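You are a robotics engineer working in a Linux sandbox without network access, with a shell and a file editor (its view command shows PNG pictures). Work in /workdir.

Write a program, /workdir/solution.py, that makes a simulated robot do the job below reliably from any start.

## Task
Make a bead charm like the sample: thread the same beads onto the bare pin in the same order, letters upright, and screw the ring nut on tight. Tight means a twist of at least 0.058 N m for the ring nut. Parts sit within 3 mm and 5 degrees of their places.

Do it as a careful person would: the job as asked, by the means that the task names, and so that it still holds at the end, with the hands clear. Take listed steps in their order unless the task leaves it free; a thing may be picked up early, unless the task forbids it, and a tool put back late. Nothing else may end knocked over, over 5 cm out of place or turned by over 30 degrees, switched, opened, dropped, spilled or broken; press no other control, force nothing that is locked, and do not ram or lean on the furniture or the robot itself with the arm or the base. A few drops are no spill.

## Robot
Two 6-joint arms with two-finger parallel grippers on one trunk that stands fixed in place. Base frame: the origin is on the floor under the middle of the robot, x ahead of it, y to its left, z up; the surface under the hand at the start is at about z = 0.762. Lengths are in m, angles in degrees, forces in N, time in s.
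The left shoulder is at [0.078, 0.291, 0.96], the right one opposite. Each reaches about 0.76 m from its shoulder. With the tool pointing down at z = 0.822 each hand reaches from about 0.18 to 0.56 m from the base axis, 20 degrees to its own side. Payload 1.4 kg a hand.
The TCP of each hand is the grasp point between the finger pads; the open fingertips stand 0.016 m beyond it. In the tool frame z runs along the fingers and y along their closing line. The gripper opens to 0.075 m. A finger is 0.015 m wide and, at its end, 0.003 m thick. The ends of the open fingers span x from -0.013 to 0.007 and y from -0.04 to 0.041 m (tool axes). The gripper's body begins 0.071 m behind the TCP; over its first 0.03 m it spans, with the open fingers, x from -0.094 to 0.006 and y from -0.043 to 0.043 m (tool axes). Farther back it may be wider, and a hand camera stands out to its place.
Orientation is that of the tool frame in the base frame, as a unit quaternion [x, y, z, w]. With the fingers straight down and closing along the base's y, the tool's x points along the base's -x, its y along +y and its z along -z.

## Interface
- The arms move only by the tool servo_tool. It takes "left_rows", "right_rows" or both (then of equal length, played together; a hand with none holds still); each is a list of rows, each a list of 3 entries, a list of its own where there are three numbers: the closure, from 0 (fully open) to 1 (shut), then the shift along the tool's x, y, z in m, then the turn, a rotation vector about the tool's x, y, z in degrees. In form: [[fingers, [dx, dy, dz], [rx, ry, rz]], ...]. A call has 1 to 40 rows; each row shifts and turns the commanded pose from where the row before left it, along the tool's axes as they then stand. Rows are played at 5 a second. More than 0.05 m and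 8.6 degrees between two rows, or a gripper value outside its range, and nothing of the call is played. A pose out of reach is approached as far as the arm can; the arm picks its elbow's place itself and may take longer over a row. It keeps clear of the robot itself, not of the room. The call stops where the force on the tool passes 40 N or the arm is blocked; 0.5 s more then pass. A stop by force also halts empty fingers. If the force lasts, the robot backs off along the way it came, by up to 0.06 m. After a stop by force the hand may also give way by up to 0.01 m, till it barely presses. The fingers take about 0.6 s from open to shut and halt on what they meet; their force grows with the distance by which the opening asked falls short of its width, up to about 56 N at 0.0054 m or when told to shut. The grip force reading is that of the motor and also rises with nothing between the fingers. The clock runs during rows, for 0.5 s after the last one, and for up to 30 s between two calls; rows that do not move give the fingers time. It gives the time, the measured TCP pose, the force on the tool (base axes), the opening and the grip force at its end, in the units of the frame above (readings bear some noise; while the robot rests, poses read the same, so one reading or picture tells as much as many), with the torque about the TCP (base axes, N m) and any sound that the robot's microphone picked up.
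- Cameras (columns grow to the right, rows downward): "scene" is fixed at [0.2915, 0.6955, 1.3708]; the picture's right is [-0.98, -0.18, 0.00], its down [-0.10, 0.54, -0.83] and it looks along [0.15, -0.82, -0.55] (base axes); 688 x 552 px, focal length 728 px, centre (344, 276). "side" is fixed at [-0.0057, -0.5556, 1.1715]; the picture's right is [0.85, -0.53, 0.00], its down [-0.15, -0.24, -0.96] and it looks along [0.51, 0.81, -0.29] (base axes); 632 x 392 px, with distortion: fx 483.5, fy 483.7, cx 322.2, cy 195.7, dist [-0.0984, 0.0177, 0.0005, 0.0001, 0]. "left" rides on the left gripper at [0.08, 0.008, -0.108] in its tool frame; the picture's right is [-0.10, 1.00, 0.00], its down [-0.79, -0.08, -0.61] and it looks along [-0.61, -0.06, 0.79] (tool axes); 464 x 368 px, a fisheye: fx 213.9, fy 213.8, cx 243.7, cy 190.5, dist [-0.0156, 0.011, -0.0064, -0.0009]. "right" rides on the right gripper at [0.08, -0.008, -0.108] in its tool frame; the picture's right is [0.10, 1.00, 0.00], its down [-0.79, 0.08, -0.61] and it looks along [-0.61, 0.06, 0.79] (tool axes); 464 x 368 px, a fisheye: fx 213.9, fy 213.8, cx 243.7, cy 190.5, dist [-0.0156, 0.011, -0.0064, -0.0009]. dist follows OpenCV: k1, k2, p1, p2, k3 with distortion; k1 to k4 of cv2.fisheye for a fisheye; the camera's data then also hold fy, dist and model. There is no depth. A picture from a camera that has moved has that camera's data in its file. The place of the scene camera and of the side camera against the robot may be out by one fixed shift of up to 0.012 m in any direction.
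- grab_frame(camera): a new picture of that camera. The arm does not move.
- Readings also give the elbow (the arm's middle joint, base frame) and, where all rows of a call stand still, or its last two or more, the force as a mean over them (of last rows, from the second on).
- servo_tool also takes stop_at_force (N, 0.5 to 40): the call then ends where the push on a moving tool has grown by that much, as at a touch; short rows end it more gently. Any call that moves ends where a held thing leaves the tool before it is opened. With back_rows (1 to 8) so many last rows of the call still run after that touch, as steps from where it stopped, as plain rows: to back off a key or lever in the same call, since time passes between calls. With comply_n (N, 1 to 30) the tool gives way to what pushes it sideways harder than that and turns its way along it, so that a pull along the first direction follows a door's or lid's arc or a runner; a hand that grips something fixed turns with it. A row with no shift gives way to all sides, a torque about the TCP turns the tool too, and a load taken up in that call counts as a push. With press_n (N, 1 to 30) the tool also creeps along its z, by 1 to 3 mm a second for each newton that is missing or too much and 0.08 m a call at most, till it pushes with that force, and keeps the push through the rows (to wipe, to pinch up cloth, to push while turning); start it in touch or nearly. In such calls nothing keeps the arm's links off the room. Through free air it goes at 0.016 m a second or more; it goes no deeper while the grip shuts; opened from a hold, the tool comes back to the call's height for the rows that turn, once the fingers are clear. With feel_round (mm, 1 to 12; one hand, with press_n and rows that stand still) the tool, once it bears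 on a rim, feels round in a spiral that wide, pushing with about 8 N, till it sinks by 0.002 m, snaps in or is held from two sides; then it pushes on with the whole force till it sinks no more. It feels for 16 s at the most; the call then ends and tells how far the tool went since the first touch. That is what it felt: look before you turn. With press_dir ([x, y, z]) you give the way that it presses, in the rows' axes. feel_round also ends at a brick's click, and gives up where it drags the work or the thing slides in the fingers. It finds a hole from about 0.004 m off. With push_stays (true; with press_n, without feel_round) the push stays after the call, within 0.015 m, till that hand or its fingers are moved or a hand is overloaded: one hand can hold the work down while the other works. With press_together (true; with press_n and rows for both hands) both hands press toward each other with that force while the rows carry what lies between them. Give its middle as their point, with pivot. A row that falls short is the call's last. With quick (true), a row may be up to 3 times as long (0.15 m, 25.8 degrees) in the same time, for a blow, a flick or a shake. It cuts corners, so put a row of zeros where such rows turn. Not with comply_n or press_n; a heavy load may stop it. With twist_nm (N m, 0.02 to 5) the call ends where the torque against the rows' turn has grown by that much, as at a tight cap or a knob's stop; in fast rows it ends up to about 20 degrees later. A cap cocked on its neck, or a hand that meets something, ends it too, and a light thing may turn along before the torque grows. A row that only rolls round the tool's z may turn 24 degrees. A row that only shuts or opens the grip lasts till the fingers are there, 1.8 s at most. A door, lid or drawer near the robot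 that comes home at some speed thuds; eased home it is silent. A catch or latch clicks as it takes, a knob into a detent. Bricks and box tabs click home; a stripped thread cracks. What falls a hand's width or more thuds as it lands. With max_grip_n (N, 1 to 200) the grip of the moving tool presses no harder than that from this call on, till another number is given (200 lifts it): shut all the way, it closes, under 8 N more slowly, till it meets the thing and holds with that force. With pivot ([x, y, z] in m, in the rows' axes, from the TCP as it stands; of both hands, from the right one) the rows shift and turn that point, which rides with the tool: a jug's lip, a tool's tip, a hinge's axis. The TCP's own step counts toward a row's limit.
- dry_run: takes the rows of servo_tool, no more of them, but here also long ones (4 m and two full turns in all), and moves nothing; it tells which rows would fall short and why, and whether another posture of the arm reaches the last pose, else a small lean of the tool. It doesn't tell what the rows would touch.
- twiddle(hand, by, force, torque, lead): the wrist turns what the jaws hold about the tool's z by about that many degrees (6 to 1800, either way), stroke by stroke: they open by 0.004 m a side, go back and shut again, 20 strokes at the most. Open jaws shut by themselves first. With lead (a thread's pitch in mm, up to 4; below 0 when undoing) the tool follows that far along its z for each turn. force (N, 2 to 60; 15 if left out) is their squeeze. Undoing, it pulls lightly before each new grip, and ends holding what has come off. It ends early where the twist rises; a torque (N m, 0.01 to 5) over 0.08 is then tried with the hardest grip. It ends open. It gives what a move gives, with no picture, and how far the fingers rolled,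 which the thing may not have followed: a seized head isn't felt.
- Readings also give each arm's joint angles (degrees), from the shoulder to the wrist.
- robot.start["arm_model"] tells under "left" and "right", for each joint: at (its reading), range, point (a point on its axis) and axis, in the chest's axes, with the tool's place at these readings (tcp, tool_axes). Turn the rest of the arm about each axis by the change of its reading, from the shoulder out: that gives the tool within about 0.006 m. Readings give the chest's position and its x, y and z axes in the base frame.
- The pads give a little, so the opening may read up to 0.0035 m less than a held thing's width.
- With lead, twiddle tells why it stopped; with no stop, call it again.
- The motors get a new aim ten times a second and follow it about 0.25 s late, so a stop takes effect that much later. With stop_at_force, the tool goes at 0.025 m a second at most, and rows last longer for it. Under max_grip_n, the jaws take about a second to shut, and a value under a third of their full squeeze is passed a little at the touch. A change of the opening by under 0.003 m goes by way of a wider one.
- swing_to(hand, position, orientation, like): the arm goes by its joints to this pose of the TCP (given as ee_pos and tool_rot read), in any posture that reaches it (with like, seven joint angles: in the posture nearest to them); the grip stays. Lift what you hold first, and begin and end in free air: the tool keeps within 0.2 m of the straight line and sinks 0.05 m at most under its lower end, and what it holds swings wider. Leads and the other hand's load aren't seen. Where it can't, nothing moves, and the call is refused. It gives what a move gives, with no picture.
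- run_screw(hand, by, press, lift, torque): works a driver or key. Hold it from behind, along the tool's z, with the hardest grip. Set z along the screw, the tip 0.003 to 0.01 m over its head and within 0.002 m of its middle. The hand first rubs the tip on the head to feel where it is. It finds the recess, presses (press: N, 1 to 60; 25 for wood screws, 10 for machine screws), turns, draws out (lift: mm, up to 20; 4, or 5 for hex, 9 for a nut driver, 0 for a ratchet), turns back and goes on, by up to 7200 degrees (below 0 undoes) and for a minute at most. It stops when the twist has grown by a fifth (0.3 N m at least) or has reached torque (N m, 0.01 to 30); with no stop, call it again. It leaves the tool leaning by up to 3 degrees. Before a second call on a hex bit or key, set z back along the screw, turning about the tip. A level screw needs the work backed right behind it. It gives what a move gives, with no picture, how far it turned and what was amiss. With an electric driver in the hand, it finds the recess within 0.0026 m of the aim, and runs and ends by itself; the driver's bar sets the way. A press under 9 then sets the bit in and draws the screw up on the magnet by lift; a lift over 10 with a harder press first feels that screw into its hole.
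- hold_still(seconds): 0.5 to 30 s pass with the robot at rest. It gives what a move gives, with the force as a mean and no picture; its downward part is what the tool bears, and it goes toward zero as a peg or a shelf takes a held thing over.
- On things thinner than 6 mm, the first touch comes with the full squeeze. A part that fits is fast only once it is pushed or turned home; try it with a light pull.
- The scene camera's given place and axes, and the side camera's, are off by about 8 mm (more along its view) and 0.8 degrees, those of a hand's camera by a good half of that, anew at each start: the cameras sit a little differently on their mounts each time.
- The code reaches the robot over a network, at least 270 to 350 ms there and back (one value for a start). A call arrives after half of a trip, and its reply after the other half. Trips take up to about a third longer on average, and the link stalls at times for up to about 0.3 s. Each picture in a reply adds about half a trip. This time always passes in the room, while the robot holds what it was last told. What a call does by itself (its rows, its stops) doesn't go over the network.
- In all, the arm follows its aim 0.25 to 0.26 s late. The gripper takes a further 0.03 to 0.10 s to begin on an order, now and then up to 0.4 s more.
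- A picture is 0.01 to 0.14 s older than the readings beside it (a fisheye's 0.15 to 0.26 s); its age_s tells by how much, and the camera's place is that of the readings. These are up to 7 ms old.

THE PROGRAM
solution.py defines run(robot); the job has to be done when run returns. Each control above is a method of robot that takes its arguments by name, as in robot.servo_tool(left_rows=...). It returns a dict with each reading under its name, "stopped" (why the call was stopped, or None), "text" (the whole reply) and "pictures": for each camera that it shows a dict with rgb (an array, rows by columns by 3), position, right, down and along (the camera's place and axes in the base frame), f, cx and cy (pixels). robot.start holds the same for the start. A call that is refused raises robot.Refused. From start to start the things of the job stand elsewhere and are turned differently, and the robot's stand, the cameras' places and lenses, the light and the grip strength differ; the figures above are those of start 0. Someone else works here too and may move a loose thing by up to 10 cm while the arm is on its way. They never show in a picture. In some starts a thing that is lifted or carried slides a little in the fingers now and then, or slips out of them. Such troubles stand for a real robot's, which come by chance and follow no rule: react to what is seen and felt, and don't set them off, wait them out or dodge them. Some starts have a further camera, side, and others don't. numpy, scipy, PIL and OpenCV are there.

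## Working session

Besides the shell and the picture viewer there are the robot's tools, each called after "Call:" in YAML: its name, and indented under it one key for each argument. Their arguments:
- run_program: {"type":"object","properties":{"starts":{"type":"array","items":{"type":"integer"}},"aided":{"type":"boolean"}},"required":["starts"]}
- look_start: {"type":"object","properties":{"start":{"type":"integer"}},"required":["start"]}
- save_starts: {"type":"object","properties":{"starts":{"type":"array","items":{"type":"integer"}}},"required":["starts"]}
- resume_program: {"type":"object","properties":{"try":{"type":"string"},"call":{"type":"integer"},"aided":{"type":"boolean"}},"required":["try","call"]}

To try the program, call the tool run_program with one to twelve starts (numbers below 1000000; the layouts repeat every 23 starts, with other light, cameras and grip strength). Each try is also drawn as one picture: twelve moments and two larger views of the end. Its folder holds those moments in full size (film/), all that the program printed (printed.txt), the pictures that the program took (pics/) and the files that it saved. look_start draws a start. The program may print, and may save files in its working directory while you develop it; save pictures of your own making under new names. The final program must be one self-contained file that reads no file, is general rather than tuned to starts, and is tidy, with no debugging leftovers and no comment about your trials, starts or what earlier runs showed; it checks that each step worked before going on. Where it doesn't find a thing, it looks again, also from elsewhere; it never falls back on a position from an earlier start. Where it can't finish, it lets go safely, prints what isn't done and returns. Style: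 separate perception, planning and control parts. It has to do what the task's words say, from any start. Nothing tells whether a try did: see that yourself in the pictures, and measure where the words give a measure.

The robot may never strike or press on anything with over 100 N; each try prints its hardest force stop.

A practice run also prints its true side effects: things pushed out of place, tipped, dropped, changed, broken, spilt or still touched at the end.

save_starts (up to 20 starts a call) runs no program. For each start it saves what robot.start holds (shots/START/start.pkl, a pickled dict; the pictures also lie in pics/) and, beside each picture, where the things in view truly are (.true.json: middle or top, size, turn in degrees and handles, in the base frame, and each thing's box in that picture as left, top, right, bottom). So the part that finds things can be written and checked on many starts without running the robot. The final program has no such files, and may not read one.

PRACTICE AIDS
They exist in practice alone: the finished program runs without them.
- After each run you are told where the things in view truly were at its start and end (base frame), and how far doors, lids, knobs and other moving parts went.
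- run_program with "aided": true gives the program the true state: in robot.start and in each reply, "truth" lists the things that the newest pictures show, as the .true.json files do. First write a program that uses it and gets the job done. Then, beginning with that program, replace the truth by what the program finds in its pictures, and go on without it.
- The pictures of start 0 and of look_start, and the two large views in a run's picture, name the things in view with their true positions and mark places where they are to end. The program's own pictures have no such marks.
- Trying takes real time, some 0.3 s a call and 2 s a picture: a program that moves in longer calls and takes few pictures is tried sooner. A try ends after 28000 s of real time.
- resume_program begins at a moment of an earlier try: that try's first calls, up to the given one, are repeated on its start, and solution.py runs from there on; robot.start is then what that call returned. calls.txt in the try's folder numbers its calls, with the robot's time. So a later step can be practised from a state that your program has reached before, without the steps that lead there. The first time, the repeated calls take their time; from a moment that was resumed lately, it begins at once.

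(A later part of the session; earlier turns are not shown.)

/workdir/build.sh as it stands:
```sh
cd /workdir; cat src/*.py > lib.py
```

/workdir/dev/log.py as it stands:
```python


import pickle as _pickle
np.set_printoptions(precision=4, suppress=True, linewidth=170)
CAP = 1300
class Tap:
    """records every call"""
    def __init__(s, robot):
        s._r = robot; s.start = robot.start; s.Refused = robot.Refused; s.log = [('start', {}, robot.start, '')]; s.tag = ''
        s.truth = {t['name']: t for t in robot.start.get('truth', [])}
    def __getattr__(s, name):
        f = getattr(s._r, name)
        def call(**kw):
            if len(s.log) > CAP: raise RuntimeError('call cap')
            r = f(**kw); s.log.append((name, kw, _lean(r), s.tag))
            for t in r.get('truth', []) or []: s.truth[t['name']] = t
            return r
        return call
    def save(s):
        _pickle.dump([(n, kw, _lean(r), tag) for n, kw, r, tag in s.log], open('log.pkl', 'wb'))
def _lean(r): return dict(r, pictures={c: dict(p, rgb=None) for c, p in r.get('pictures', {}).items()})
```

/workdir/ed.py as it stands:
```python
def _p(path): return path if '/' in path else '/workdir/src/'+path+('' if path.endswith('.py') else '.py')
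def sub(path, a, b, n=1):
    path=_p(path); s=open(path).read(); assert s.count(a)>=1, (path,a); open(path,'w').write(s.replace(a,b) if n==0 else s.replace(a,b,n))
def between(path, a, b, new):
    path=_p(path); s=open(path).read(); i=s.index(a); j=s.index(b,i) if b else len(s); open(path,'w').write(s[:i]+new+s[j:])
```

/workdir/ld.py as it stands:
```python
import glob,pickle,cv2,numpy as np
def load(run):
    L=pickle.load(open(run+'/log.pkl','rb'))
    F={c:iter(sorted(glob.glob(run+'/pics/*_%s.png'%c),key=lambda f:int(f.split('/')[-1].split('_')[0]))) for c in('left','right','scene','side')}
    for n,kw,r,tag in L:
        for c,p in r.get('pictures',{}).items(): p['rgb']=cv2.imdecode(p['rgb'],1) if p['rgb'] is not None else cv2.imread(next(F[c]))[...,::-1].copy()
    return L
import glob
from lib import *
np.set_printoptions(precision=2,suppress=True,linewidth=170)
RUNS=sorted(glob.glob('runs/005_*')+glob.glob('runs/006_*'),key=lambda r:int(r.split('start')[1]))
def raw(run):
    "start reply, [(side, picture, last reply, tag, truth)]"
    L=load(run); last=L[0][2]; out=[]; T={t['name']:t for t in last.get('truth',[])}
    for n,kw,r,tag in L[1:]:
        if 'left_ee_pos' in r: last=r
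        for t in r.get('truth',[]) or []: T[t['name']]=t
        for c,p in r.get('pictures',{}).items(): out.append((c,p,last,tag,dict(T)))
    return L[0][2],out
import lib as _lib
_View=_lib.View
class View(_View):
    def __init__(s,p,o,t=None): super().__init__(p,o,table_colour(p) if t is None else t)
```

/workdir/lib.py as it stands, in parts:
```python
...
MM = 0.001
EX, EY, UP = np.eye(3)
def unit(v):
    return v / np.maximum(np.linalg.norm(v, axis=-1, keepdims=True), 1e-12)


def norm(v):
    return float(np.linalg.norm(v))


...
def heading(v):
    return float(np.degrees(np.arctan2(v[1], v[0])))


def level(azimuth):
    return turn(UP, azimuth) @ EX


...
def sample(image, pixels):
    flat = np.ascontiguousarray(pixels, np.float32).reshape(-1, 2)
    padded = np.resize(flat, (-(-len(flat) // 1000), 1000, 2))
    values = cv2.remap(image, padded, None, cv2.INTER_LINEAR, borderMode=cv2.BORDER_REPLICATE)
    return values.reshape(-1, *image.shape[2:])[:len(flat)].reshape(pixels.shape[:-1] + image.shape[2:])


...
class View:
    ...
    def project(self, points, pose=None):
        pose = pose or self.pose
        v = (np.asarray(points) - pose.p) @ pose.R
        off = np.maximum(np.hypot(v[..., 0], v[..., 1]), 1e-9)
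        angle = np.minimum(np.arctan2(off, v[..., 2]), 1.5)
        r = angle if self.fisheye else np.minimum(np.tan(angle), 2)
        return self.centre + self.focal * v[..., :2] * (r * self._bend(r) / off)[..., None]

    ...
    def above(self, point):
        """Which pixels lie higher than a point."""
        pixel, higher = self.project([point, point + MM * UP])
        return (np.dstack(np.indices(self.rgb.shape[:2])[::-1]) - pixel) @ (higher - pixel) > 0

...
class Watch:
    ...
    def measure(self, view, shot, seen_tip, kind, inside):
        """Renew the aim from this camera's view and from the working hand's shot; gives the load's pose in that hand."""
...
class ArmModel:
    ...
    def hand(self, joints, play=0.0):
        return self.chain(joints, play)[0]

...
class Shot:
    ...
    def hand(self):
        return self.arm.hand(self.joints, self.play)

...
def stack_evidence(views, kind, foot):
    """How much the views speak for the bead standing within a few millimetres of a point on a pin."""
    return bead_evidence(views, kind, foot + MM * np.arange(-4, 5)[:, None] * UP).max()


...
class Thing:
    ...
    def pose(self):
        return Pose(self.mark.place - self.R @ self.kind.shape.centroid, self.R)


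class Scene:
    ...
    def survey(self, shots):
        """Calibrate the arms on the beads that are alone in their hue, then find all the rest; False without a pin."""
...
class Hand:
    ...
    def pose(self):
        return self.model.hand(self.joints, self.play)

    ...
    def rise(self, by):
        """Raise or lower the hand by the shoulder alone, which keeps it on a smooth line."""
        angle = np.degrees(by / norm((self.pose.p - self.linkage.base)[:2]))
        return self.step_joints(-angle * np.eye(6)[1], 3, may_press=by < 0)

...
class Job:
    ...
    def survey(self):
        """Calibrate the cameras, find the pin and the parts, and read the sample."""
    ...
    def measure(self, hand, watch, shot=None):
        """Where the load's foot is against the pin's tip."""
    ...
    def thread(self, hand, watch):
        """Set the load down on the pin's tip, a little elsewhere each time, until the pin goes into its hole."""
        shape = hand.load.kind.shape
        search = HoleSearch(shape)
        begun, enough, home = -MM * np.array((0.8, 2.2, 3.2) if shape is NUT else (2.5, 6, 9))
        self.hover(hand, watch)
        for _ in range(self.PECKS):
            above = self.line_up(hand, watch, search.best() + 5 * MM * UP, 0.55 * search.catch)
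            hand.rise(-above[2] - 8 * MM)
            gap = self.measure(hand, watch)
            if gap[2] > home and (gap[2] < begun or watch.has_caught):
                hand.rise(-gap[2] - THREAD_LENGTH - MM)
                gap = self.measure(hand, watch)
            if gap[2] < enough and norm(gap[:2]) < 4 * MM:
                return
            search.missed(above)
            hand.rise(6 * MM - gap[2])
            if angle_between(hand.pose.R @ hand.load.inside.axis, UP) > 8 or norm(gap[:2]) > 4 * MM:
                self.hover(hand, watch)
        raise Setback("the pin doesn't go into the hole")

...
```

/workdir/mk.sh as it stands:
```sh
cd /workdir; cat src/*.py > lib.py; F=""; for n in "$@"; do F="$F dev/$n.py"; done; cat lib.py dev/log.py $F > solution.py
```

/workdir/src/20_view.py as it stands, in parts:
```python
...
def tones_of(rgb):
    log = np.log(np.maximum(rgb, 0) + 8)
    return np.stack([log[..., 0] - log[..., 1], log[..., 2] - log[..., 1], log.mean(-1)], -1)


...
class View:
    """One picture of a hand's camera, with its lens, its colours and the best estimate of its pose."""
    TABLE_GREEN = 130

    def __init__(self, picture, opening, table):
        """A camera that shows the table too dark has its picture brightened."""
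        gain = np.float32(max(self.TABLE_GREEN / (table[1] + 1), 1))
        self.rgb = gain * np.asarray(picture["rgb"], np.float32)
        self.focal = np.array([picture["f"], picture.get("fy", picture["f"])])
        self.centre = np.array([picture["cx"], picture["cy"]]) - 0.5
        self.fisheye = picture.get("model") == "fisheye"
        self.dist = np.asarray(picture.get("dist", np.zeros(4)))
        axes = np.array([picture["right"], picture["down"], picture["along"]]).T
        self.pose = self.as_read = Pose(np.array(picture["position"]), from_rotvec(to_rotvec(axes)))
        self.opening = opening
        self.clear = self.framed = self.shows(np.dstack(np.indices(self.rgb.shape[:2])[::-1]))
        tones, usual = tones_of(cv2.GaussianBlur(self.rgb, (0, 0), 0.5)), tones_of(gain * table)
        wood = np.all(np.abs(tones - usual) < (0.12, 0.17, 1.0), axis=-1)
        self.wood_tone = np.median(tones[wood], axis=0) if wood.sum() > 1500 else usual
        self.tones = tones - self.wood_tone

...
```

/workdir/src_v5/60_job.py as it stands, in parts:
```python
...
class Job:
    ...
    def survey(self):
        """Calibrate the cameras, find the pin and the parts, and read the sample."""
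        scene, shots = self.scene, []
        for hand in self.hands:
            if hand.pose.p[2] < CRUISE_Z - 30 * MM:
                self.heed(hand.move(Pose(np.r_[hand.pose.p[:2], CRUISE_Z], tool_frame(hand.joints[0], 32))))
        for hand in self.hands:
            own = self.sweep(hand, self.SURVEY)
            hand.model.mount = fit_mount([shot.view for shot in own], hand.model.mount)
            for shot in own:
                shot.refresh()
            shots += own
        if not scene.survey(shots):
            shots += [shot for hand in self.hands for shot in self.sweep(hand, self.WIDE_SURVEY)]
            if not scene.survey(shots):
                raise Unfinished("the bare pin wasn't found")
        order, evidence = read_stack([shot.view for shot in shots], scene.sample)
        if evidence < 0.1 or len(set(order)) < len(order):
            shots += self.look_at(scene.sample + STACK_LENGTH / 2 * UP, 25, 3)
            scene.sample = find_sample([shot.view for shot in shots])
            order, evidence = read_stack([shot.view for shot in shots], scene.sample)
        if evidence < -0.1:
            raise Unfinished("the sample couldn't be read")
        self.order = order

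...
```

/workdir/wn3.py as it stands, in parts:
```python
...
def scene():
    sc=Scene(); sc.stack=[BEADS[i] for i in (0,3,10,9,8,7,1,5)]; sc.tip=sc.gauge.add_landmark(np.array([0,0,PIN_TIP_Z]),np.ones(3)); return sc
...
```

```bash
cd /workdir; cat nb.sh; sed -n '106,190p' runs/028_start44/notes.txt | cut -c1-150; echo; sed -n '1,60p' runs/028_start31/notes.txt | cut -c1-150
```

```text
# brief notes: one line per part
for r in "$@"; do echo "#### $r"; awk '
/^==/{if(l)print l; l=$2" "$3":"; next}
/^ plan/{p=" "$2$4"/"$6"/c"$10; if($NF<0.5)p=p"(B"$NF")"; if(p!=lp)l=l p; lp=p; next}
/^  follow False/{l=l" FOLLOW-FAIL"; next}
/^  held/{if($2=="UNSEEN")l=l" unseen"; else {split($2,a,","); if(a[1]^2+a[3]^2>4||$4>3)l=l" slid("$2",a"$4","$8")"}; next}
/^   gap/{if($9>0)l=l" SWIV"$9; if($2=="line"){n++; e=$5}; if($2=="thre"){split($3,g,","); split($5,f,","); if(n)l=l" "n"["e"]"; n=0; l=l" "int(-g[3]+.5)"/"int(f[3]-g[3]+.5)}; next}
/^  stack/{l=l" s"$2; next}
/^  ring|^  twist|^  follow|^ range|^  watch|^  aim/{next}
{l=l" <"$0">"}
END{print l}' runs/$r/notes.txt; done
== pink letter bead t 530.40 cpu 128
 plan R az 75 lean 35 eff 35 cost 0.1 at 400.9,-73.5,772.8 err -3.1,-12.5,1.8 y75 t0 / y-104 t0 B 0.83
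 plan R az 75 lean 35 eff 35 cost 0.2 at 401.7,-73.6,771.0 err -2.3,-12.6,0.0 y75 t0 / y-104 t0 B 0.92
  follow True err -2.8,-12.8,0.1 y75 t0 B 0.94
  follow True err -3.1,-13.1,0.0 y75 t0 B 0.93
  held -0.1,-0.0,-0.2 turn 0 t1 / y-103 t0 B 0.96 cost 93.0,93.0,167.0,151.0,166.0,183.0,187.0 op 17.70
  watch d 270 aside -63 off 0.5,0.8,-0.1 clar 0.71
   gap hove 1.4,-1.3,15.1 err 0.1,0.6,0.1 slide 1.0 swiv 0 t0 y-148 t1 pin t0  n 393
  aim 0.0
   gap line -0.6,0.4,5.8 err -0.5,0.4,0.8 slide 0.4 swiv 0 t1 y-148 t0 pin t0  n 402
   gap line -0.0,0.3,5.7 err 0.1,0.3,0.7 slide 0.4 swiv 0 t1 y-148 t0 pin t0  n 407
   gap thre 0.6,0.1,-5.0 err -0.0,0.6,-0.0 slide 0.1 swiv 0 t2 y-148 t1 pin t0  n 410
   gap thre -5.8,2.5,-11.0 err -6.2,3.0,2.0 slide 0.0 swiv 0 t3 y-148 t2 pin t0  n 413
   gap hove 1.0,0.1,21.1 err 0.1,0.6,0.1 slide 0.4 swiv 0 t0 y-148 t1 pin t0  n 417
  aim 0.4
   gap line 1.1,0.0,4.1 err 0.0,-0.4,0.1 slide 0.3 swiv 0 t2 y-148 t1 pin t0  n 426
   gap line 1.2,0.1,4.2 err 0.1,-0.3,0.2 slide 0.0 swiv 0 t2 y-148 t1 pin t0  n 429
   gap line -0.7,-0.1,5.4 err -0.4,-0.1,0.4 slide 0.1 swiv 0 t2 y-148 t1 pin t0  n 437
   gap thre -2.0,-0.2,0.2 err -0.3,0.2,0.2 slide 0.3 swiv 0 t2 y-148 t1 pin t0  n 440
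  aim 0.8
   gap line 0.7,-0.3,4.2 err 0.1,0.3,0.2 slide 0.3 swiv 0 t2 y-148 t1 pin t0  n 450
   gap thre 2.5,-0.1,-0.4 err -0.8,-0.4,-0.4 slide 0.0 swiv 0 t2 y-148 t1 pin t0  n 453
  aim 1.3
   gap line -0.4,-0.3,5.3 err -0.2,-0.3,0.2 slide 0.3 swiv 0 t2 y-148 t1 pin t0  n 458
   gap line 0.5,-0.9,7.1 err -0.2,-0.4,1.0 slide 0.1 swiv 0 t1 y-148 t1 pin t0  n 462
   gap thre 2.7,-0.7,0.4 err -0.1,-0.1,0.4 slide 0.0 swiv 0 t2 y-148 t1 pin t0  n 465
  aim 1.5
   gap line -0.2,-1.1,5.1 err -0.4,0.3,0.1 slide 0.1 swiv 0 t2 y-148 t1 pin t0  n 469
   gap line -0.2,1.2,5.5 err 0.5,-0.2,0.5 slide 0.0 swiv 0 t2 y-148 t1 pin t0  n 473
   gap thre -0.6,1.9,-0.1 err -0.4,-0.3,-0.1 slide 0.0 swiv 0 t2 y-148 t1 pin t0  n 476
  aim 1.7
   gap line -1.0,1.9,6.3 err 0.5,0.0,0.3 slide 0.0 swiv 0 t1 y-148 t1 pin t0  n 485
   gap line -1.7,-2.9,5.4 err 0.0,-0.3,0.4 slide 0.1 swiv 0 t2 y-148 t1 pin t0  n 490
   gap line -1.4,-2.4,5.6 err 0.4,0.3,0.6 slide 0.1 swiv 0 t2 y-148 t1 pin t0  n 495
   gap line -1.1,-0.9,5.9 err -0.3,0.0,0.9 slide 0.0 swiv 0 t2 y-148 t1 pin t0  n 498
   gap thre -0.8,-0.9,-3.1 err 0.1,0.0,-0.1 slide 0.2 swiv 0 t3 y-148 t2 pin t0  n 501
   gap thre -3.4,2.6,-9.5 err -2.4,3.5,1.5 slide 0.1 swiv 0 t3 y-148 t3 pin t0  n 504
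   gap hove 2.1,1.5,18.6 err 0.1,0.1,0.6 slide 0.4 swiv 0 t1 y-147 t1 pin t0  n 508
  aim 1.8
   gap line 1.6,1.4,4.0 err -0.1,0.1,1.0 slide 0.0 swiv 0 t1 y-147 t0 pin t0  n 512
   gap thre 1.0,0.6,-8.3 err 0.8,-0.3,0.7 slide 0.2 swiv 0 t2 y-147 t2 pin t0  n 515
   gap thre 6.9,3.2,-10.8 err 6.0,2.8,0.2 slide 0.1 swiv 0 t3 y-147 t2 pin t0  n 518
   gap hove -0.9,-0.2,18.5 err 0.5,0.1,0.5 slide 0.0 swiv 0 t0 y-147 t1 pin t0  n 522
  aim 2.0
   gap line -2.1,-1.2,4.3 err 0.1,0.1,0.3 slide 0.2 swiv 0 t2 y-147 t1 pin t0  n 531
   gap line -1.1,0.5,7.0 err -0.0,0.1,1.0 slide 0.0 swiv 0 t2 y-147 t1 pin t0  n 538
   gap thre 6.9,0.8,-1.0 err 7.5,-0.5,-1.0 slide 0.1 swiv 0 t2 y-147 t1 pin t1  n 541
   gap hove 0.1,1.6,15.3 err 0.5,0.3,1.3 slide 0.3 swiv 0 t0 y-147 t1 pin t0  n 545
  aim 2.0
   gap line 1.8,-1.1,5.6 err 0.2,-0.1,0.6 slide 0.3 swiv 0 t1 y-147 t0 pin t0  n 554
   gap thre 1.7,-1.2,0.5 err -0.3,-1.0,0.5 slide 0.2 swiv 0 t1 y-147 t1 pin t0  n 557
  aim 2.2
   gap line 1.1,-2.2,4.3 err 0.0,-0.4,0.3 slide 0.2 swiv 0 t1 y-147 t0 pin t0  n 564
   gap line -0.5,-2.3,2.1 err -0.1,-0.1,0.1 slide 0.3 swiv 0 t1 y-147 t1 pin t0  n 569
   gap thre 9.4,-1.9,-0.5 err 8.8,0.8,-0.5 slide 0.1 swiv 0 t1 y-147 t0 pin t1  n 572
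   gap hove -3.1,-2.4,14.5 err -0.2,0.5,0.5 slide 0.1 swiv 0 t1 y-147 t0 pin t0  n 576
!! thread Setback the pin doesn't go into the hole
 > recover
 > set_down
 plan R az 30 lean 35 eff 35 cost 0.0 at 418.9,-100.6,771.3 err -6.1,-14.6,0.3 y30 t0 / y-147 t0 B 1.00
 plan R az 33 lean 35 eff 35 cost 0.3 at 421.0,-98.3,771.0 err -4.0,-12.3,-0.0 y33 t0 / y-147 t0 B 0.88
  follow True err -4.0,-12.7,-0.0 y32 t0 B 0.94
  follow True err -4.3,-12.9,0.1 y31 t0 B 0.93
  held -0.1,0.1,-0.1 turn 0 t1 / y-145 t1 B 0.94 cost 121.0,122.0,212.0,187.0,210.0,229.0,236.0 op 17.50
  watch d 253 aside -104 off 0.2,0.1,-0.8 clar 0.99
   gap hove -0.8,-1.3,16.1 err -0.3,-0.4,1.1 slide 1.3 swiv 0 t0 y-147 t1 pin t0  n 603
  aim 0.0
   gap line -1.3,-0.8,8.6 err -0.6,0.2,0.6 slide 0.0 swiv 0 t1 y-147 t1 pin t0  n 606
   gap line 0.0,-0.1,3.5 err 0.2,-0.1,0.5 slide 0.2 swiv 0 t1 y-147 t1 pin t0  n 609
   gap thre 0.5,0.9,-6.3 err -1.0,-0.3,-0.3 slide 0.1 swiv 0 t2 y-147 t2 pin t0  n 612
   gap thre 0.9,2.7,-9.2 err -0.6,1.5,0.7 slide 0.2 swiv 0 t2 y-147 t2 pin t1  n 615
  stack -0.90 true z 887.00 y-151 t0
  stack 0.66 true z 887.00 y-151 t0
== white disc bead t 808.10 cpu 168
 plan R az 20 lean 35 eff 35 cost 0.0 at 422.2,-164.1,771.2 err -7.8,-13.1,3.2 y-0 t0 / y43 t0 B 0.86
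 plan R az 20 lean 35 eff 35 cost 0.1 at 423.1,-163.4,768.1 err -6.9,-12.4,0.1 y0 t0 / y43 t0 B 0.86
  follow True err -6.6,-12.5,0.1 y0 t0 B 0.81
  follow True err -6.3,-12.4,0.1 y0 t0 B 0.72
  held -0.3,-0.3,-0.3 turn 0 t0 / y43 t0 B 0.83 cost 90.0 op 24.60
  watch d 271 aside -64 off 0.6,0.9,-2.6 clar 0.88
   gap hove -1.4,-0.3,15.2 err -0.0,0.1,1.2 slide 2.7 swiv 0 t0 y53 t0 pin t0  n 639
  aim 0.0
   gap line -0.9,0.2,5.4 err -1.3,-0.6,0.4 slide 0.4 swiv 0 t1 y53 t1 pin t0  n 648
   gap line 0.1,0.4,4.0 err -1.2,0.0,1.0 slide 0.2 swiv 0 t1 y53 t1 pin t0  n 657
   gap thre 0.9,-0.3,0.2 err -1.7,-1.0,0.2 slide 0.2 swiv 0 t1 y53 t1 pin t0  n 660

 read btEKAMwp 0.13
survey t 41.60 tip -7.5,-7.3 btEKAMwp things 14 missing []
== black disc bead t 41.60 cpu 53
 plan L az -28 lean 35r10 eff 35 cost 4.8 at 410.2,109.8,770.9 err -5.8,-5.2,-1.1 y-28 t0 / y154 t35 B 0.95
 plan L az -120 lean 30r-10 eff 59 cost 10.8 at 409.0,110.0,771.6 err -7.0,-5.0,-0.4 y-50 t32 / y154 t35 B 0.95
 plan L az -99 lean -5 eff 59 cost 9.8 at 410.3,112.2,774.0 err -5.7,-2.8,2.0 y-9 t64 / y154 t35 B 0.94
 plan L az -59 lean 30r10 eff 59 cost 10.8 at 408.7,110.6,772.7 err -7.3,-4.4,0.7 y1 t33 / y154 t35 B 0.96
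 plan L az -65 lean 30r10 eff 49 cost 4.6 at 408.6,110.5,771.5 err -7.4,-4.5,-0.5 y-55 t25 / y154 t35 B 0.92
  follow True err -7.7,-4.0,0.5 y-53 t28 B 0.95
  follow True err -7.9,-3.8,0.9 y-54 t25 B 0.95
  held -0.0,-0.1,-0.0 turn 0 t23 / y154 t36 B 0.97 cost 68.0 op 23.70
  watch d 251 aside 89 off 0.0,-0.0,-1.4 clar 0.94
   gap hove 4.7,2.2,17.2 err 0.4,-0.3,2.2 slide 3.5 swiv 0 t1 y-179 t12 pin t0  n 51
  aim 0.0
   gap line 0.4,2.5,3.2 err -0.2,-0.2,2.2 slide 0.6 swiv 0 t1 y-178 t14 pin t0  n 56
   gap line 0.3,-0.6,3.3 err 0.4,-0.6,2.3 slide 0.5 swiv 0 t1 y-179 t14 pin t0  n 61
   gap thre 0.6,-0.9,-4.1 err 0.8,-0.9,2.9 slide 0.7 swiv 0 t2 y-179 t15 pin t0  n 64
   gap thre 0.7,-0.9,-5.1 err 0.4,-0.1,2.9 slide 0.6 swiv 0 t2 y-179 t14 pin t0  n 67
  aim 0.5
   gap line -0.8,-1.0,4.0 err 0.1,-0.5,2.9 slide 0.4 swiv 0 t1 y-179 t14 pin t0  n 73
   gap line -0.8,-0.3,5.2 err 0.7,-0.7,2.2 slide 0.3 swiv 0 t1 y-179 t14 pin t0  n 79
   gap thre -0.4,-0.4,3.4 err -0.3,-0.4,2.4 slide 0.2 swiv 0 t1 y-179 t14 pin t1  n 82
  aim 0.7
   gap line 2.7,1.3,3.4 err 0.2,-0.3,2.4 slide 0.3 swiv 0 t1 y-178 t14 pin t0  n 90
   gap line 0.4,1.5,6.0 err 0.7,-0.7,2.0 slide 0.1 swiv 0 t1 y-178 t14 pin t0  n 98
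   gap thre 1.0,1.5,3.0 err -0.1,-0.5,2.0 slide 0.2 swiv 0 t1 y-178 t14 pin t1  n 101
  aim 0.5
   gap line 1.4,1.5,4.4 err 0.3,-0.4,2.4 slide 0.3 swiv 0 t1 y-178 t14 pin t0  n 105
   gap line 0.7,-0.3,5.9 err 0.8,-0.4,2.9 slide 0.3 swiv 0 t1 y-179 t14 pin t0  n 112
   gap thre 0.9,-0.8,-4.6 err 1.1,-0.9,2.4 slide 0.3 swiv 0 t2 y-178 t15 pin t0  n 115
   gap thre 1.2,-0.8,-5.6 err -0.9,-1.1,2.4 slide 0.1 swiv 0 t2 y-178 t15 pin t1  n 118
  aim 1.0
   gap line 2.0,-0.7,5.6 err 0.7,-0.4,2.6 slide 0.5 swiv 0 t1 y-179 t14 pin t0  n 123
   gap line -0.8,-0.1,5.2 err 0.6,-0.5,2.2 slide 0.1 swiv 0 t1 y-178 t14 pin t0  n 132
   gap thre -0.8,-0.1,3.1 err -0.1,-1.0,2.1 slide 0.2 swiv 0 t1 y-178 t14 pin t1  n 135
  aim 1.5
   gap line 0.8,0.7,4.3 err 0.5,-0.7,2.3 slide 0.4 swiv 0 t1 y-178 t14 pin t0  n 139
   gap line -0.7,1.5,5.7 err 0.4,-0.2,2.7 slide 0.4 swiv 0 t1 y-178 t14 pin t0  n 145
   gap thre 1.2,1.9,2.7 err 0.0,-0.0,1.7 slide 0.1 swiv 0 t1 y-178 t14 pin t0  n 148
  aim 1.6
   gap line 1.9,1.6,3.3 err 0.8,-0.4,2.3 slide 0.3 swiv 0 t1 y-178 t14 pin t0  n 158
   gap line 1.7,1.4,3.2 err 0.6,-0.5,2.2 slide 0.3 swiv 0 t1 y-178 t14 pin t0  n 161
   gap line 1.7,0.4,5.2 err 0.1,-0.7,2.2 slide 0.2 swiv 0 t1 y-178 t14 pin t0  n 164
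   gap thre 1.0,-0.8,-4.6 err 1.1,-0.8,3.4 slide 0.2 swiv 0 t2 y-178 t15 pin t1  n 167
   gap thre 1.1,-1.1,-5.2 err -0.1,-0.8,2.8 slide 0.3 swiv 0 t2 y-178 t15 pin t1  n 170
  aim 2.0
   gap line 0.7,-1.2,4.1 err 0.3,-0.4,2.1 slide 0.4 swiv 0 t1 y-178 t14 pin t0  n 180
   gap line 0.1,-2.1,5.6 err 0.6,-0.7,2.6 slide 0.3 swiv 0 t1 y-178 t14 pin t0  n 183
   gap thre -0.1,-2.2,2.8 err 0.3,-0.9,1.8 slide 0.1 swiv 0 t1 y-178 t14 pin t1  n 186
  aim 2.1
   gap line 0.1,-2.5,3.8 err 0.5,-1.1,2.8 slide 0.3 swiv 0 t1 y-178 t14 pin t0  n 192
   gap line -2.1,-0.4,6.7 err 0.2,-0.2,2.7 slide 0.2 swiv 0 t1 y-178 t14 pin t0  n 201
   gap thre -1.8,-0.5,3.6 err -0.3,-0.9,2.6 slide 0.1 swiv 0 t1 y-178 t14 pin t1  n 204
  aim 2.5
   gap line 3.4,-0.5,3.7 err -0.2,-0.3,2.7 slide 0.4 swiv 0 t1 y-178 t15 pin t0  n 214
   gap line 2.4,-0.6,5.4 err 0.2,-0.8,2.4 slide 0.3 swiv 0 t1 y-178 t15 pin t0  n 222
   gap thre 1.2,-1.0,-4.1 err 0.0,-0.7,2.9 slide 0.3 swiv 0 t2 y-178 t16 pin t0  n 225
   gap thre 1.4,-1.1,-5.2 err -0.6,-1.4,2.8 slide 0.0 swiv 0 t2 y-178 t16 pin t1  n 228
!! thread Setback the pin doesn't go into the hole
 > recover
```

```bash
cd /workdir; cat > e1.py <<'E'
from ed import *
sub('60_job.py','''            hand.rise(-above[2] - 8 * MM)
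            gap = self.measure(hand, watch)
''','''            aim = watch.aim
            hand.rise(-above[2] - 8 * MM)
            gap = self.measure(hand, watch)
''')
sub('60_job.py','''            if gap[2] < enough and norm(gap[:2]) < 4 * MM:
                return
''','''            if gap[2] < enough and min(norm(gap[:2]), norm((gap + watch.aim - aim)[:2])) < 4 * MM:
                return
''')
E
python3 e1.py; sh mk.sh trace; grep -n "cap" dev/log.py | head; cat > g3.py <<'E'
# offline survey on the recorded shots of a run
import sys,numpy as np
from lib import *
from ld import load
L=load(sys.argv[1])
class R:
    start=L[0][2]; Refused=ValueError
    def __init__(s): s.i=0
    def nxt(s,name):
        s.i+=1
        if s.i>=len(L): raise SystemExit('log ended')
        assert L[s.i][0]==name,(s.i,L[s.i][0],name); return L[s.i][2]
    def servo_tool(s,**k): return s.nxt('servo_tool')
    def grab_frame(s,**k): return s.nxt('grab_frame')
job=Job(R())
import lib
f=lib.read_stack
def g(*a):
    r=f(*a); print([str(k) for k in r[0]],r[1]); print(len(job.scene.things),[(str(t.kind),round(t.belief,2),(t.mark.place*1e3).round()) for t in job.scene.things]); return r
lib.read_stack=g
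job.survey()
E
python3 g3.py runs/028_start37
```

```text
14:            if len(s.log) > CAP: raise RuntimeError('call cap')
['black disc bead', 'teal barrel bead', 'green letter bead', 'yellow letter bead', 'orange letter bead', 'pink letter bead', 'white disc bead', 'purple round bead'] -0.377913985882112
16 [('black disc bead', np.float64(0.9), array([ 487., -145.,  769.])), ('blue barrel bead', np.float64(0.9), array([559., 134., 779.])), ('green letter bead', np.float64(0.89), array([335., 156., 772.])), ('red round bead', np.float64(0.89), array([450., 132., 777.])), ('white disc bead', np.float64(0.87), array([634., 175., 768.])), ('teal barrel bead', np.float64(0.85), array([356., -99., 774.])), ('yellow disc bead', np.float64(0.81), array([396.,  76., 773.])), ('white letter bead', np.float64(0.79), array([504., 188., 777.])), ('pink letter bead', np.float64(0.76), array([342., -41., 772.])), ('yellow letter bead', np.float64(0.69), array([339., 233., 771.])), ('ring nut', np.float64(0.68), array([338.,  12., 774.])), ('orange letter bead', np.float64(0.58), array([556., -18., 771.])), ('purple round bead', np.float64(0.55), array([447.,   4., 772.])), ('black disc bead', np.float64(0.43), array([507., -73., 758.])), ('orange letter bead', np.float64(0.26), array([506., 266., 770.])), ('orange letter bead', np.float64(0.21), array([ 871., -215.,  770.]))]
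['black disc bead', 'teal barrel bead', 'green letter bead', 'yellow letter bead', 'orange letter bead', 'pink letter bead', 'white disc bead', 'purple round bead'] -0.36433169939584004
16 [('black disc bead', np.float64(0.9), array([ 487., -145.,  769.])), ('blue barrel bead', np.float64(0.9), array([560., 134., 779.])), ('green letter bead', np.float64(0.89), array([335., 156., 772.])), ('red round bead', np.float64(0.89), array([451., 132., 777.])), ('white disc bead', np.float64(0.87), array([634., 175., 768.])), ('teal barrel bead', np.float64(0.85), array([356., -99., 774.])), ('yellow disc bead', np.float64(0.81), array([397.,  76., 773.])), ('white letter bead', np.float64(0.79), array([504., 188., 777.])), ('pink letter bead', np.float64(0.76), array([342., -41., 772.])), ('yellow letter bead', np.float64(0.69), array([340., 233., 772.])), ('ring nut', np.float64(0.68), array([339.,  11., 774.])), ('orange letter bead', np.float64(0.58), array([556., -17., 771.])), ('purple round bead', np.float64(0.55), array([448.,   4., 772.])), ('black disc bead', np.float64(0.43), array([507., -73., 759.])), ('orange letter bead', np.float64(0.26), array([507., 267., 771.])), ('orange letter bead', np.float64(0.21), array([ 872., -214.,  769.]))]Traceback (most recent call last):
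  File "/workdir/g3.py", line 21, in <module>
    job.survey()
    ~~~~~~~~~~^^
  File "/workdir/lib.py", line 2148, in survey
    raise Unfinished("the sample couldn't be read")
lib.Unfinished: the sample couldn't be read
```

```bash
cd /workdir; cat > g4.py <<'E'
import sys,numpy as np
exec(open('g3.py').read().split('import lib')[0])
import lib
f=lib.read_stack; np.set_printoptions(precision=2,suppress=True,linewidth=170)
got=[]
def g(views,foot):
    r=f(views,foot); got.append((views,foot,r)); return r
lib.read_stack=g
try: job.survey()
except BaseException as e: print(e)
views,foot,(order,ev)=got[-1]
print('foot',foot*1e3,ev)
tiles=[]
for v in views:
    z=0; row=[]; tones=[]
    for k in order:
        row.append(stack_evidence([v],k,foot+z*UP))
        fac=level(heading(v.pose.p-foot)); tones.append(sample(v.tones,v.project(foot+(z+k.shape.height/2)*UP+0.46*k.shape.width*fac)[None])[0]); z+=k.shape.height
    if np.abs(row).max()>0.01:
        print('d %.0f'%(norm(v.pose.p-foot)*1e3),np.array(row), 'black',tones[0],'white',tones[6],'teal',tones[1])
        s=unit(np.cross(UP,foot-v.pose.p)); P=foot+MM*(np.arange(-25,25,.3)[:,None]*s+np.arange(185,-20,-.3)[:,None,None]*UP)
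        tiles.append(np.clip(sample(v.rgb,v.project(P))*1.3,0,255).astype(np.uint8)[...,::-1])
cv2.imwrite('t_s.png',np.hstack(tiles))
E
python3 g4.py runs/028_start37
```

```text
the sample couldn't be read
foot [ 659.94 -135.03  799.  ] -0.36433169939584004
d 528 [0.14 0.33 0.23 0.37 0.16 0.4  0.56 0.  ] black [-0.16  0.13 -1.  ] white [-0.21  0.25  0.32] teal [-1.07  0.27 -0.53]
d 551 [ 0.09 -0.11 -0.09  0.38  0.21  0.38  0.55  0.33] black [-0.1   0.17 -0.48] white [-0.22  0.25  0.31] teal [-0.44  0.22 -0.32]
d 636 [0.2  0.26 0.23 0.36 0.26 0.35 0.45 0.23] black [-0.18  0.22 -1.08] white [-0.22  0.27  0.37] teal [-0.98  0.25 -0.59]
d 668 [0.1  0.23 0.17 0.25 0.19 0.31 0.4  0.06] black [-0.23  0.14 -1.01] white [-0.21  0.28  0.4 ] teal [-0.95  0.24 -0.58]
d 594 [-0.36  0.1  -0.31  0.17 -0.18  0.08  0.    0.  ] black [-0.12  0.07 -1.61] white [-0.23  0.33  0.41] teal [-1.53  0.3  -0.87]
d 565 [-0.44 -0.01 -0.28  0.29  0.04  0.11  0.4   0.13] black [ 0.02  0.33 -1.72] white [-0.22  0.34  0.36] teal [-1.5   0.24 -0.91]
d 471 [-0.32  0.08 -0.18  0.34 -0.14  0.07  0.37  0.13] black [-0.27  0.22 -1.84] white [-0.28  0.32  0.33] teal [-1.48  0.34 -0.94]
d 497 [-0.4   0.   -0.16  0.39 -0.12  0.2   0.28 -0.07] black [-0.26  0.17 -1.44] white [-0.29  0.36  0.55] teal [-1.49  0.32 -0.91]
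d 470 [-0.24  0.03 -0.48  0.22 -0.23  0.14  0.38 -0.05] black [-0.2   0.45 -1.71] white [-0.26  0.34  0.39] teal [-1.58  0.29 -0.98]
d 470 [-0.36 -0.09 -0.3   0.12 -0.29  0.02  0.4   0.01] black [-0.18  0.03 -1.92] white [-0.28  0.34  0.35] teal [-1.71  0.34 -1.06]
d 257 [-0.16 -0.74 -0.16  0.04 -0.25  0.09  0.51 -0.35] black [-0.25  0.48 -1.54] white [-0.29  0.34  0.2 ] teal [-1.62  0.28 -0.95]
```

View /workdir/t_s.png

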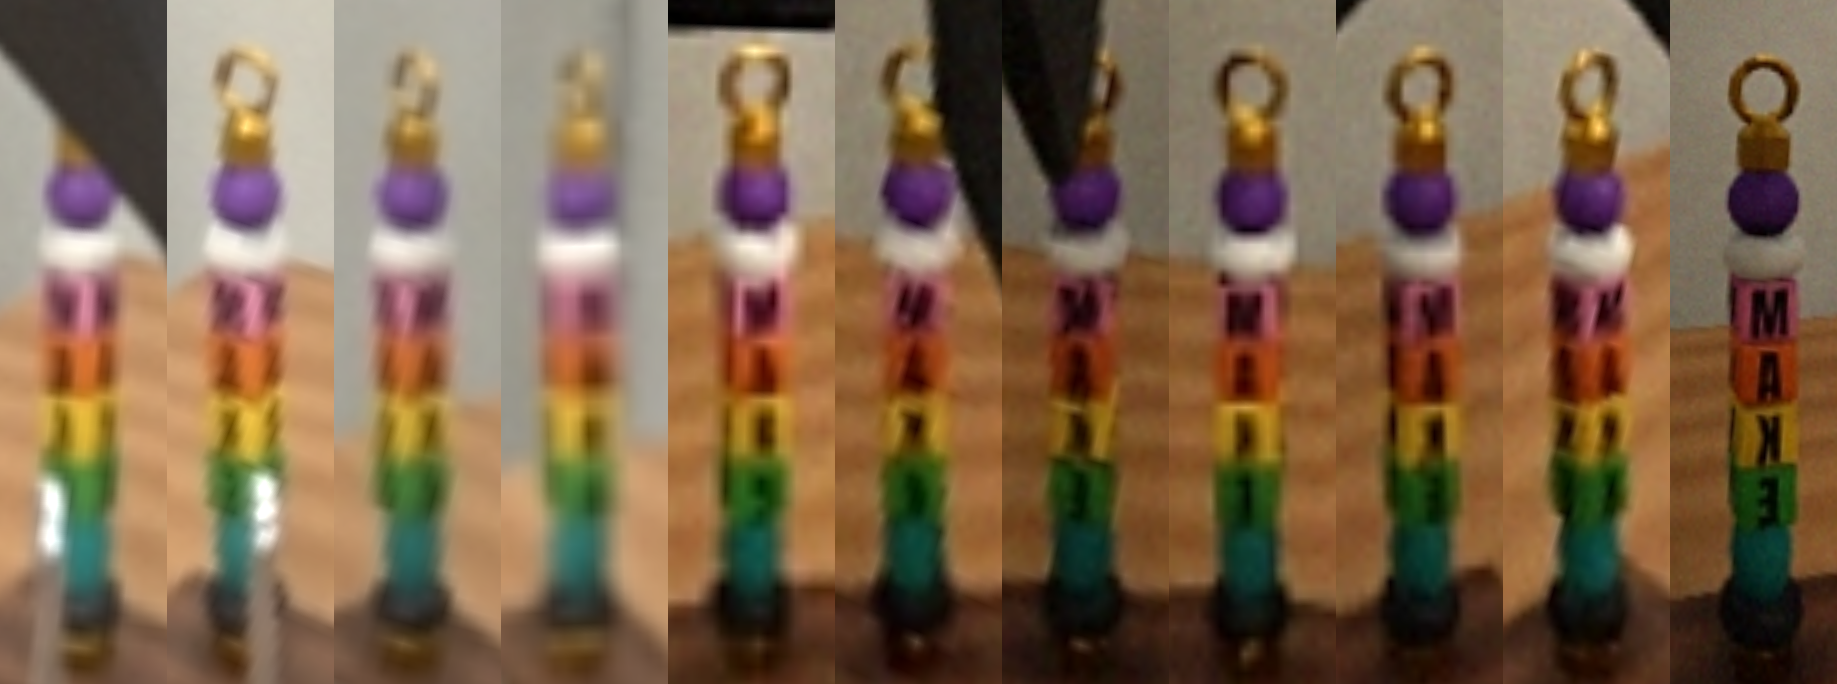

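```bash
cd /workdir; cat > e1.py <<'E'
from ed import *
between('20_view.py','''    TABLE_GREEN = 130''','''        self.focal =''','''    TABLE_GREEN, SRGB_OFFSET = 130, 14

    def __init__(self, picture, opening, table):
        """A camera that shows the table too dark has its picture brightened, as by a longer exposure."""
        gain = max((self.TABLE_GREEN + self.SRGB_OFFSET) / (table[1] + self.SRGB_OFFSET), 1)
        self.rgb, table = (np.float32(gain * np.float32(rgb) + (gain - 1) * self.SRGB_OFFSET) for rgb in (picture["rgb"], table))
''')
sub('20_view.py','tones_of(gain * table)','tones_of(table)')
E
python3 e1.py; sh build.sh; python3 g4.py runs/028_start37;  python3 g3.py runs/028_start37 2>&1 | tail -3 | sed 's/np.float64//g; s/array//g'
```

```text
foot [ 658.79 -137.19  799.  ] 0.13405585673259982
d 527 [0.15 0.25 0.24 0.33 0.14 0.42 0.56 0.06] black [-0.16  0.14 -0.99] white [-0.21  0.25  0.33] teal [-1.06  0.27 -0.52]
d 550 [ 0.14 -0.07  0.01  0.35  0.2   0.39  0.56  0.35] black [-0.1   0.15 -0.63] white [-0.22  0.25  0.31] teal [-0.54  0.22 -0.38]
d 636 [0.18 0.28 0.23 0.38 0.25 0.36 0.45 0.24] black [-0.21  0.26 -0.96] white [-0.22  0.27  0.4 ] teal [-0.99  0.25 -0.58]
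d 669 [0.09 0.24 0.17 0.27 0.19 0.3  0.41 0.06] black [-0.25  0.17 -0.97] white [-0.21  0.28  0.41] teal [-0.98  0.24 -0.56]
d 593 [0.27 0.26 0.29 0.06 0.24 0.24 0.02 0.  ] black [-0.17  0.18 -0.99] white [-0.19  0.24  0.33] teal [-0.95  0.23 -0.58]
d 563 [ 0.37  0.29  0.28 -0.04  0.14  0.27  0.49  0.28] black [-0.11  0.29 -1.  ] white [-0.16  0.25  0.27] teal [-0.92  0.18 -0.6 ]
d 470 [ 0.41  0.19  0.17 -0.14  0.05  0.39  0.52  0.25] black [-0.26  0.26 -0.95] white [-0.22  0.2   0.25] teal [-0.82  0.25 -0.56]
d 495 [0.44 0.27 0.19 0.08 0.25 0.33 0.54 0.41] black [-0.22  0.2  -0.88] white [-0.22  0.25  0.39] teal [-0.87  0.23 -0.58]
d 469 [0.48 0.29 0.3  0.   0.07 0.4  0.5  0.36] black [-0.24  0.32 -0.9 ] white [-0.21  0.25  0.33] teal [-0.9   0.22 -0.59]
d 468 [0.45 0.38 0.31 0.04 0.1  0.42 0.55 0.33] black [-0.26  0.23 -1.02] white [-0.23  0.25  0.35] teal [-0.95  0.26 -0.63]
['black disc bead', 'teal barrel bead', 'green letter bead', 'yellow letter bead', 'orange letter bead', 'pink letter bead', 'white disc bead', 'purple round bead'] 0.13405585673259982
13 [('black disc bead', (0.93), ([ 486., -147.,  768.])), ('blue barrel bead', (0.9), ([560., 132., 779.])), ('green letter bead', (0.89), ([335., 156., 772.])), ('red round bead', (0.89), ([451., 131., 777.])), ('teal barrel bead', (0.88), ([356., -99., 774.])), ('purple round bead', (0.88), ([447.,   3., 771.])), ('white disc bead', (0.87), ([634., 173., 768.])), ('yellow disc bead', (0.84), ([397.,  75., 773.])), ('white letter bead', (0.79), ([504., 187., 777.])), ('pink letter bead', (0.79), ([341., -42., 772.])), ('yellow letter bead', (0.76), ([340., 233., 772.])), ('orange letter bead', (0.65), ([556., -18., 771.])), ('ring nut', (0.63), ([338.,  11., 774.]))]
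```

```bash
cd /workdir; sed -i 's/if evidence < -0.1:/if evidence < -0.4:/' src/60_job.py; sh mk.sh trace; python3 -c "import ast;ast.parse(open('solution.py').read())"
```

```text
(no output)
```

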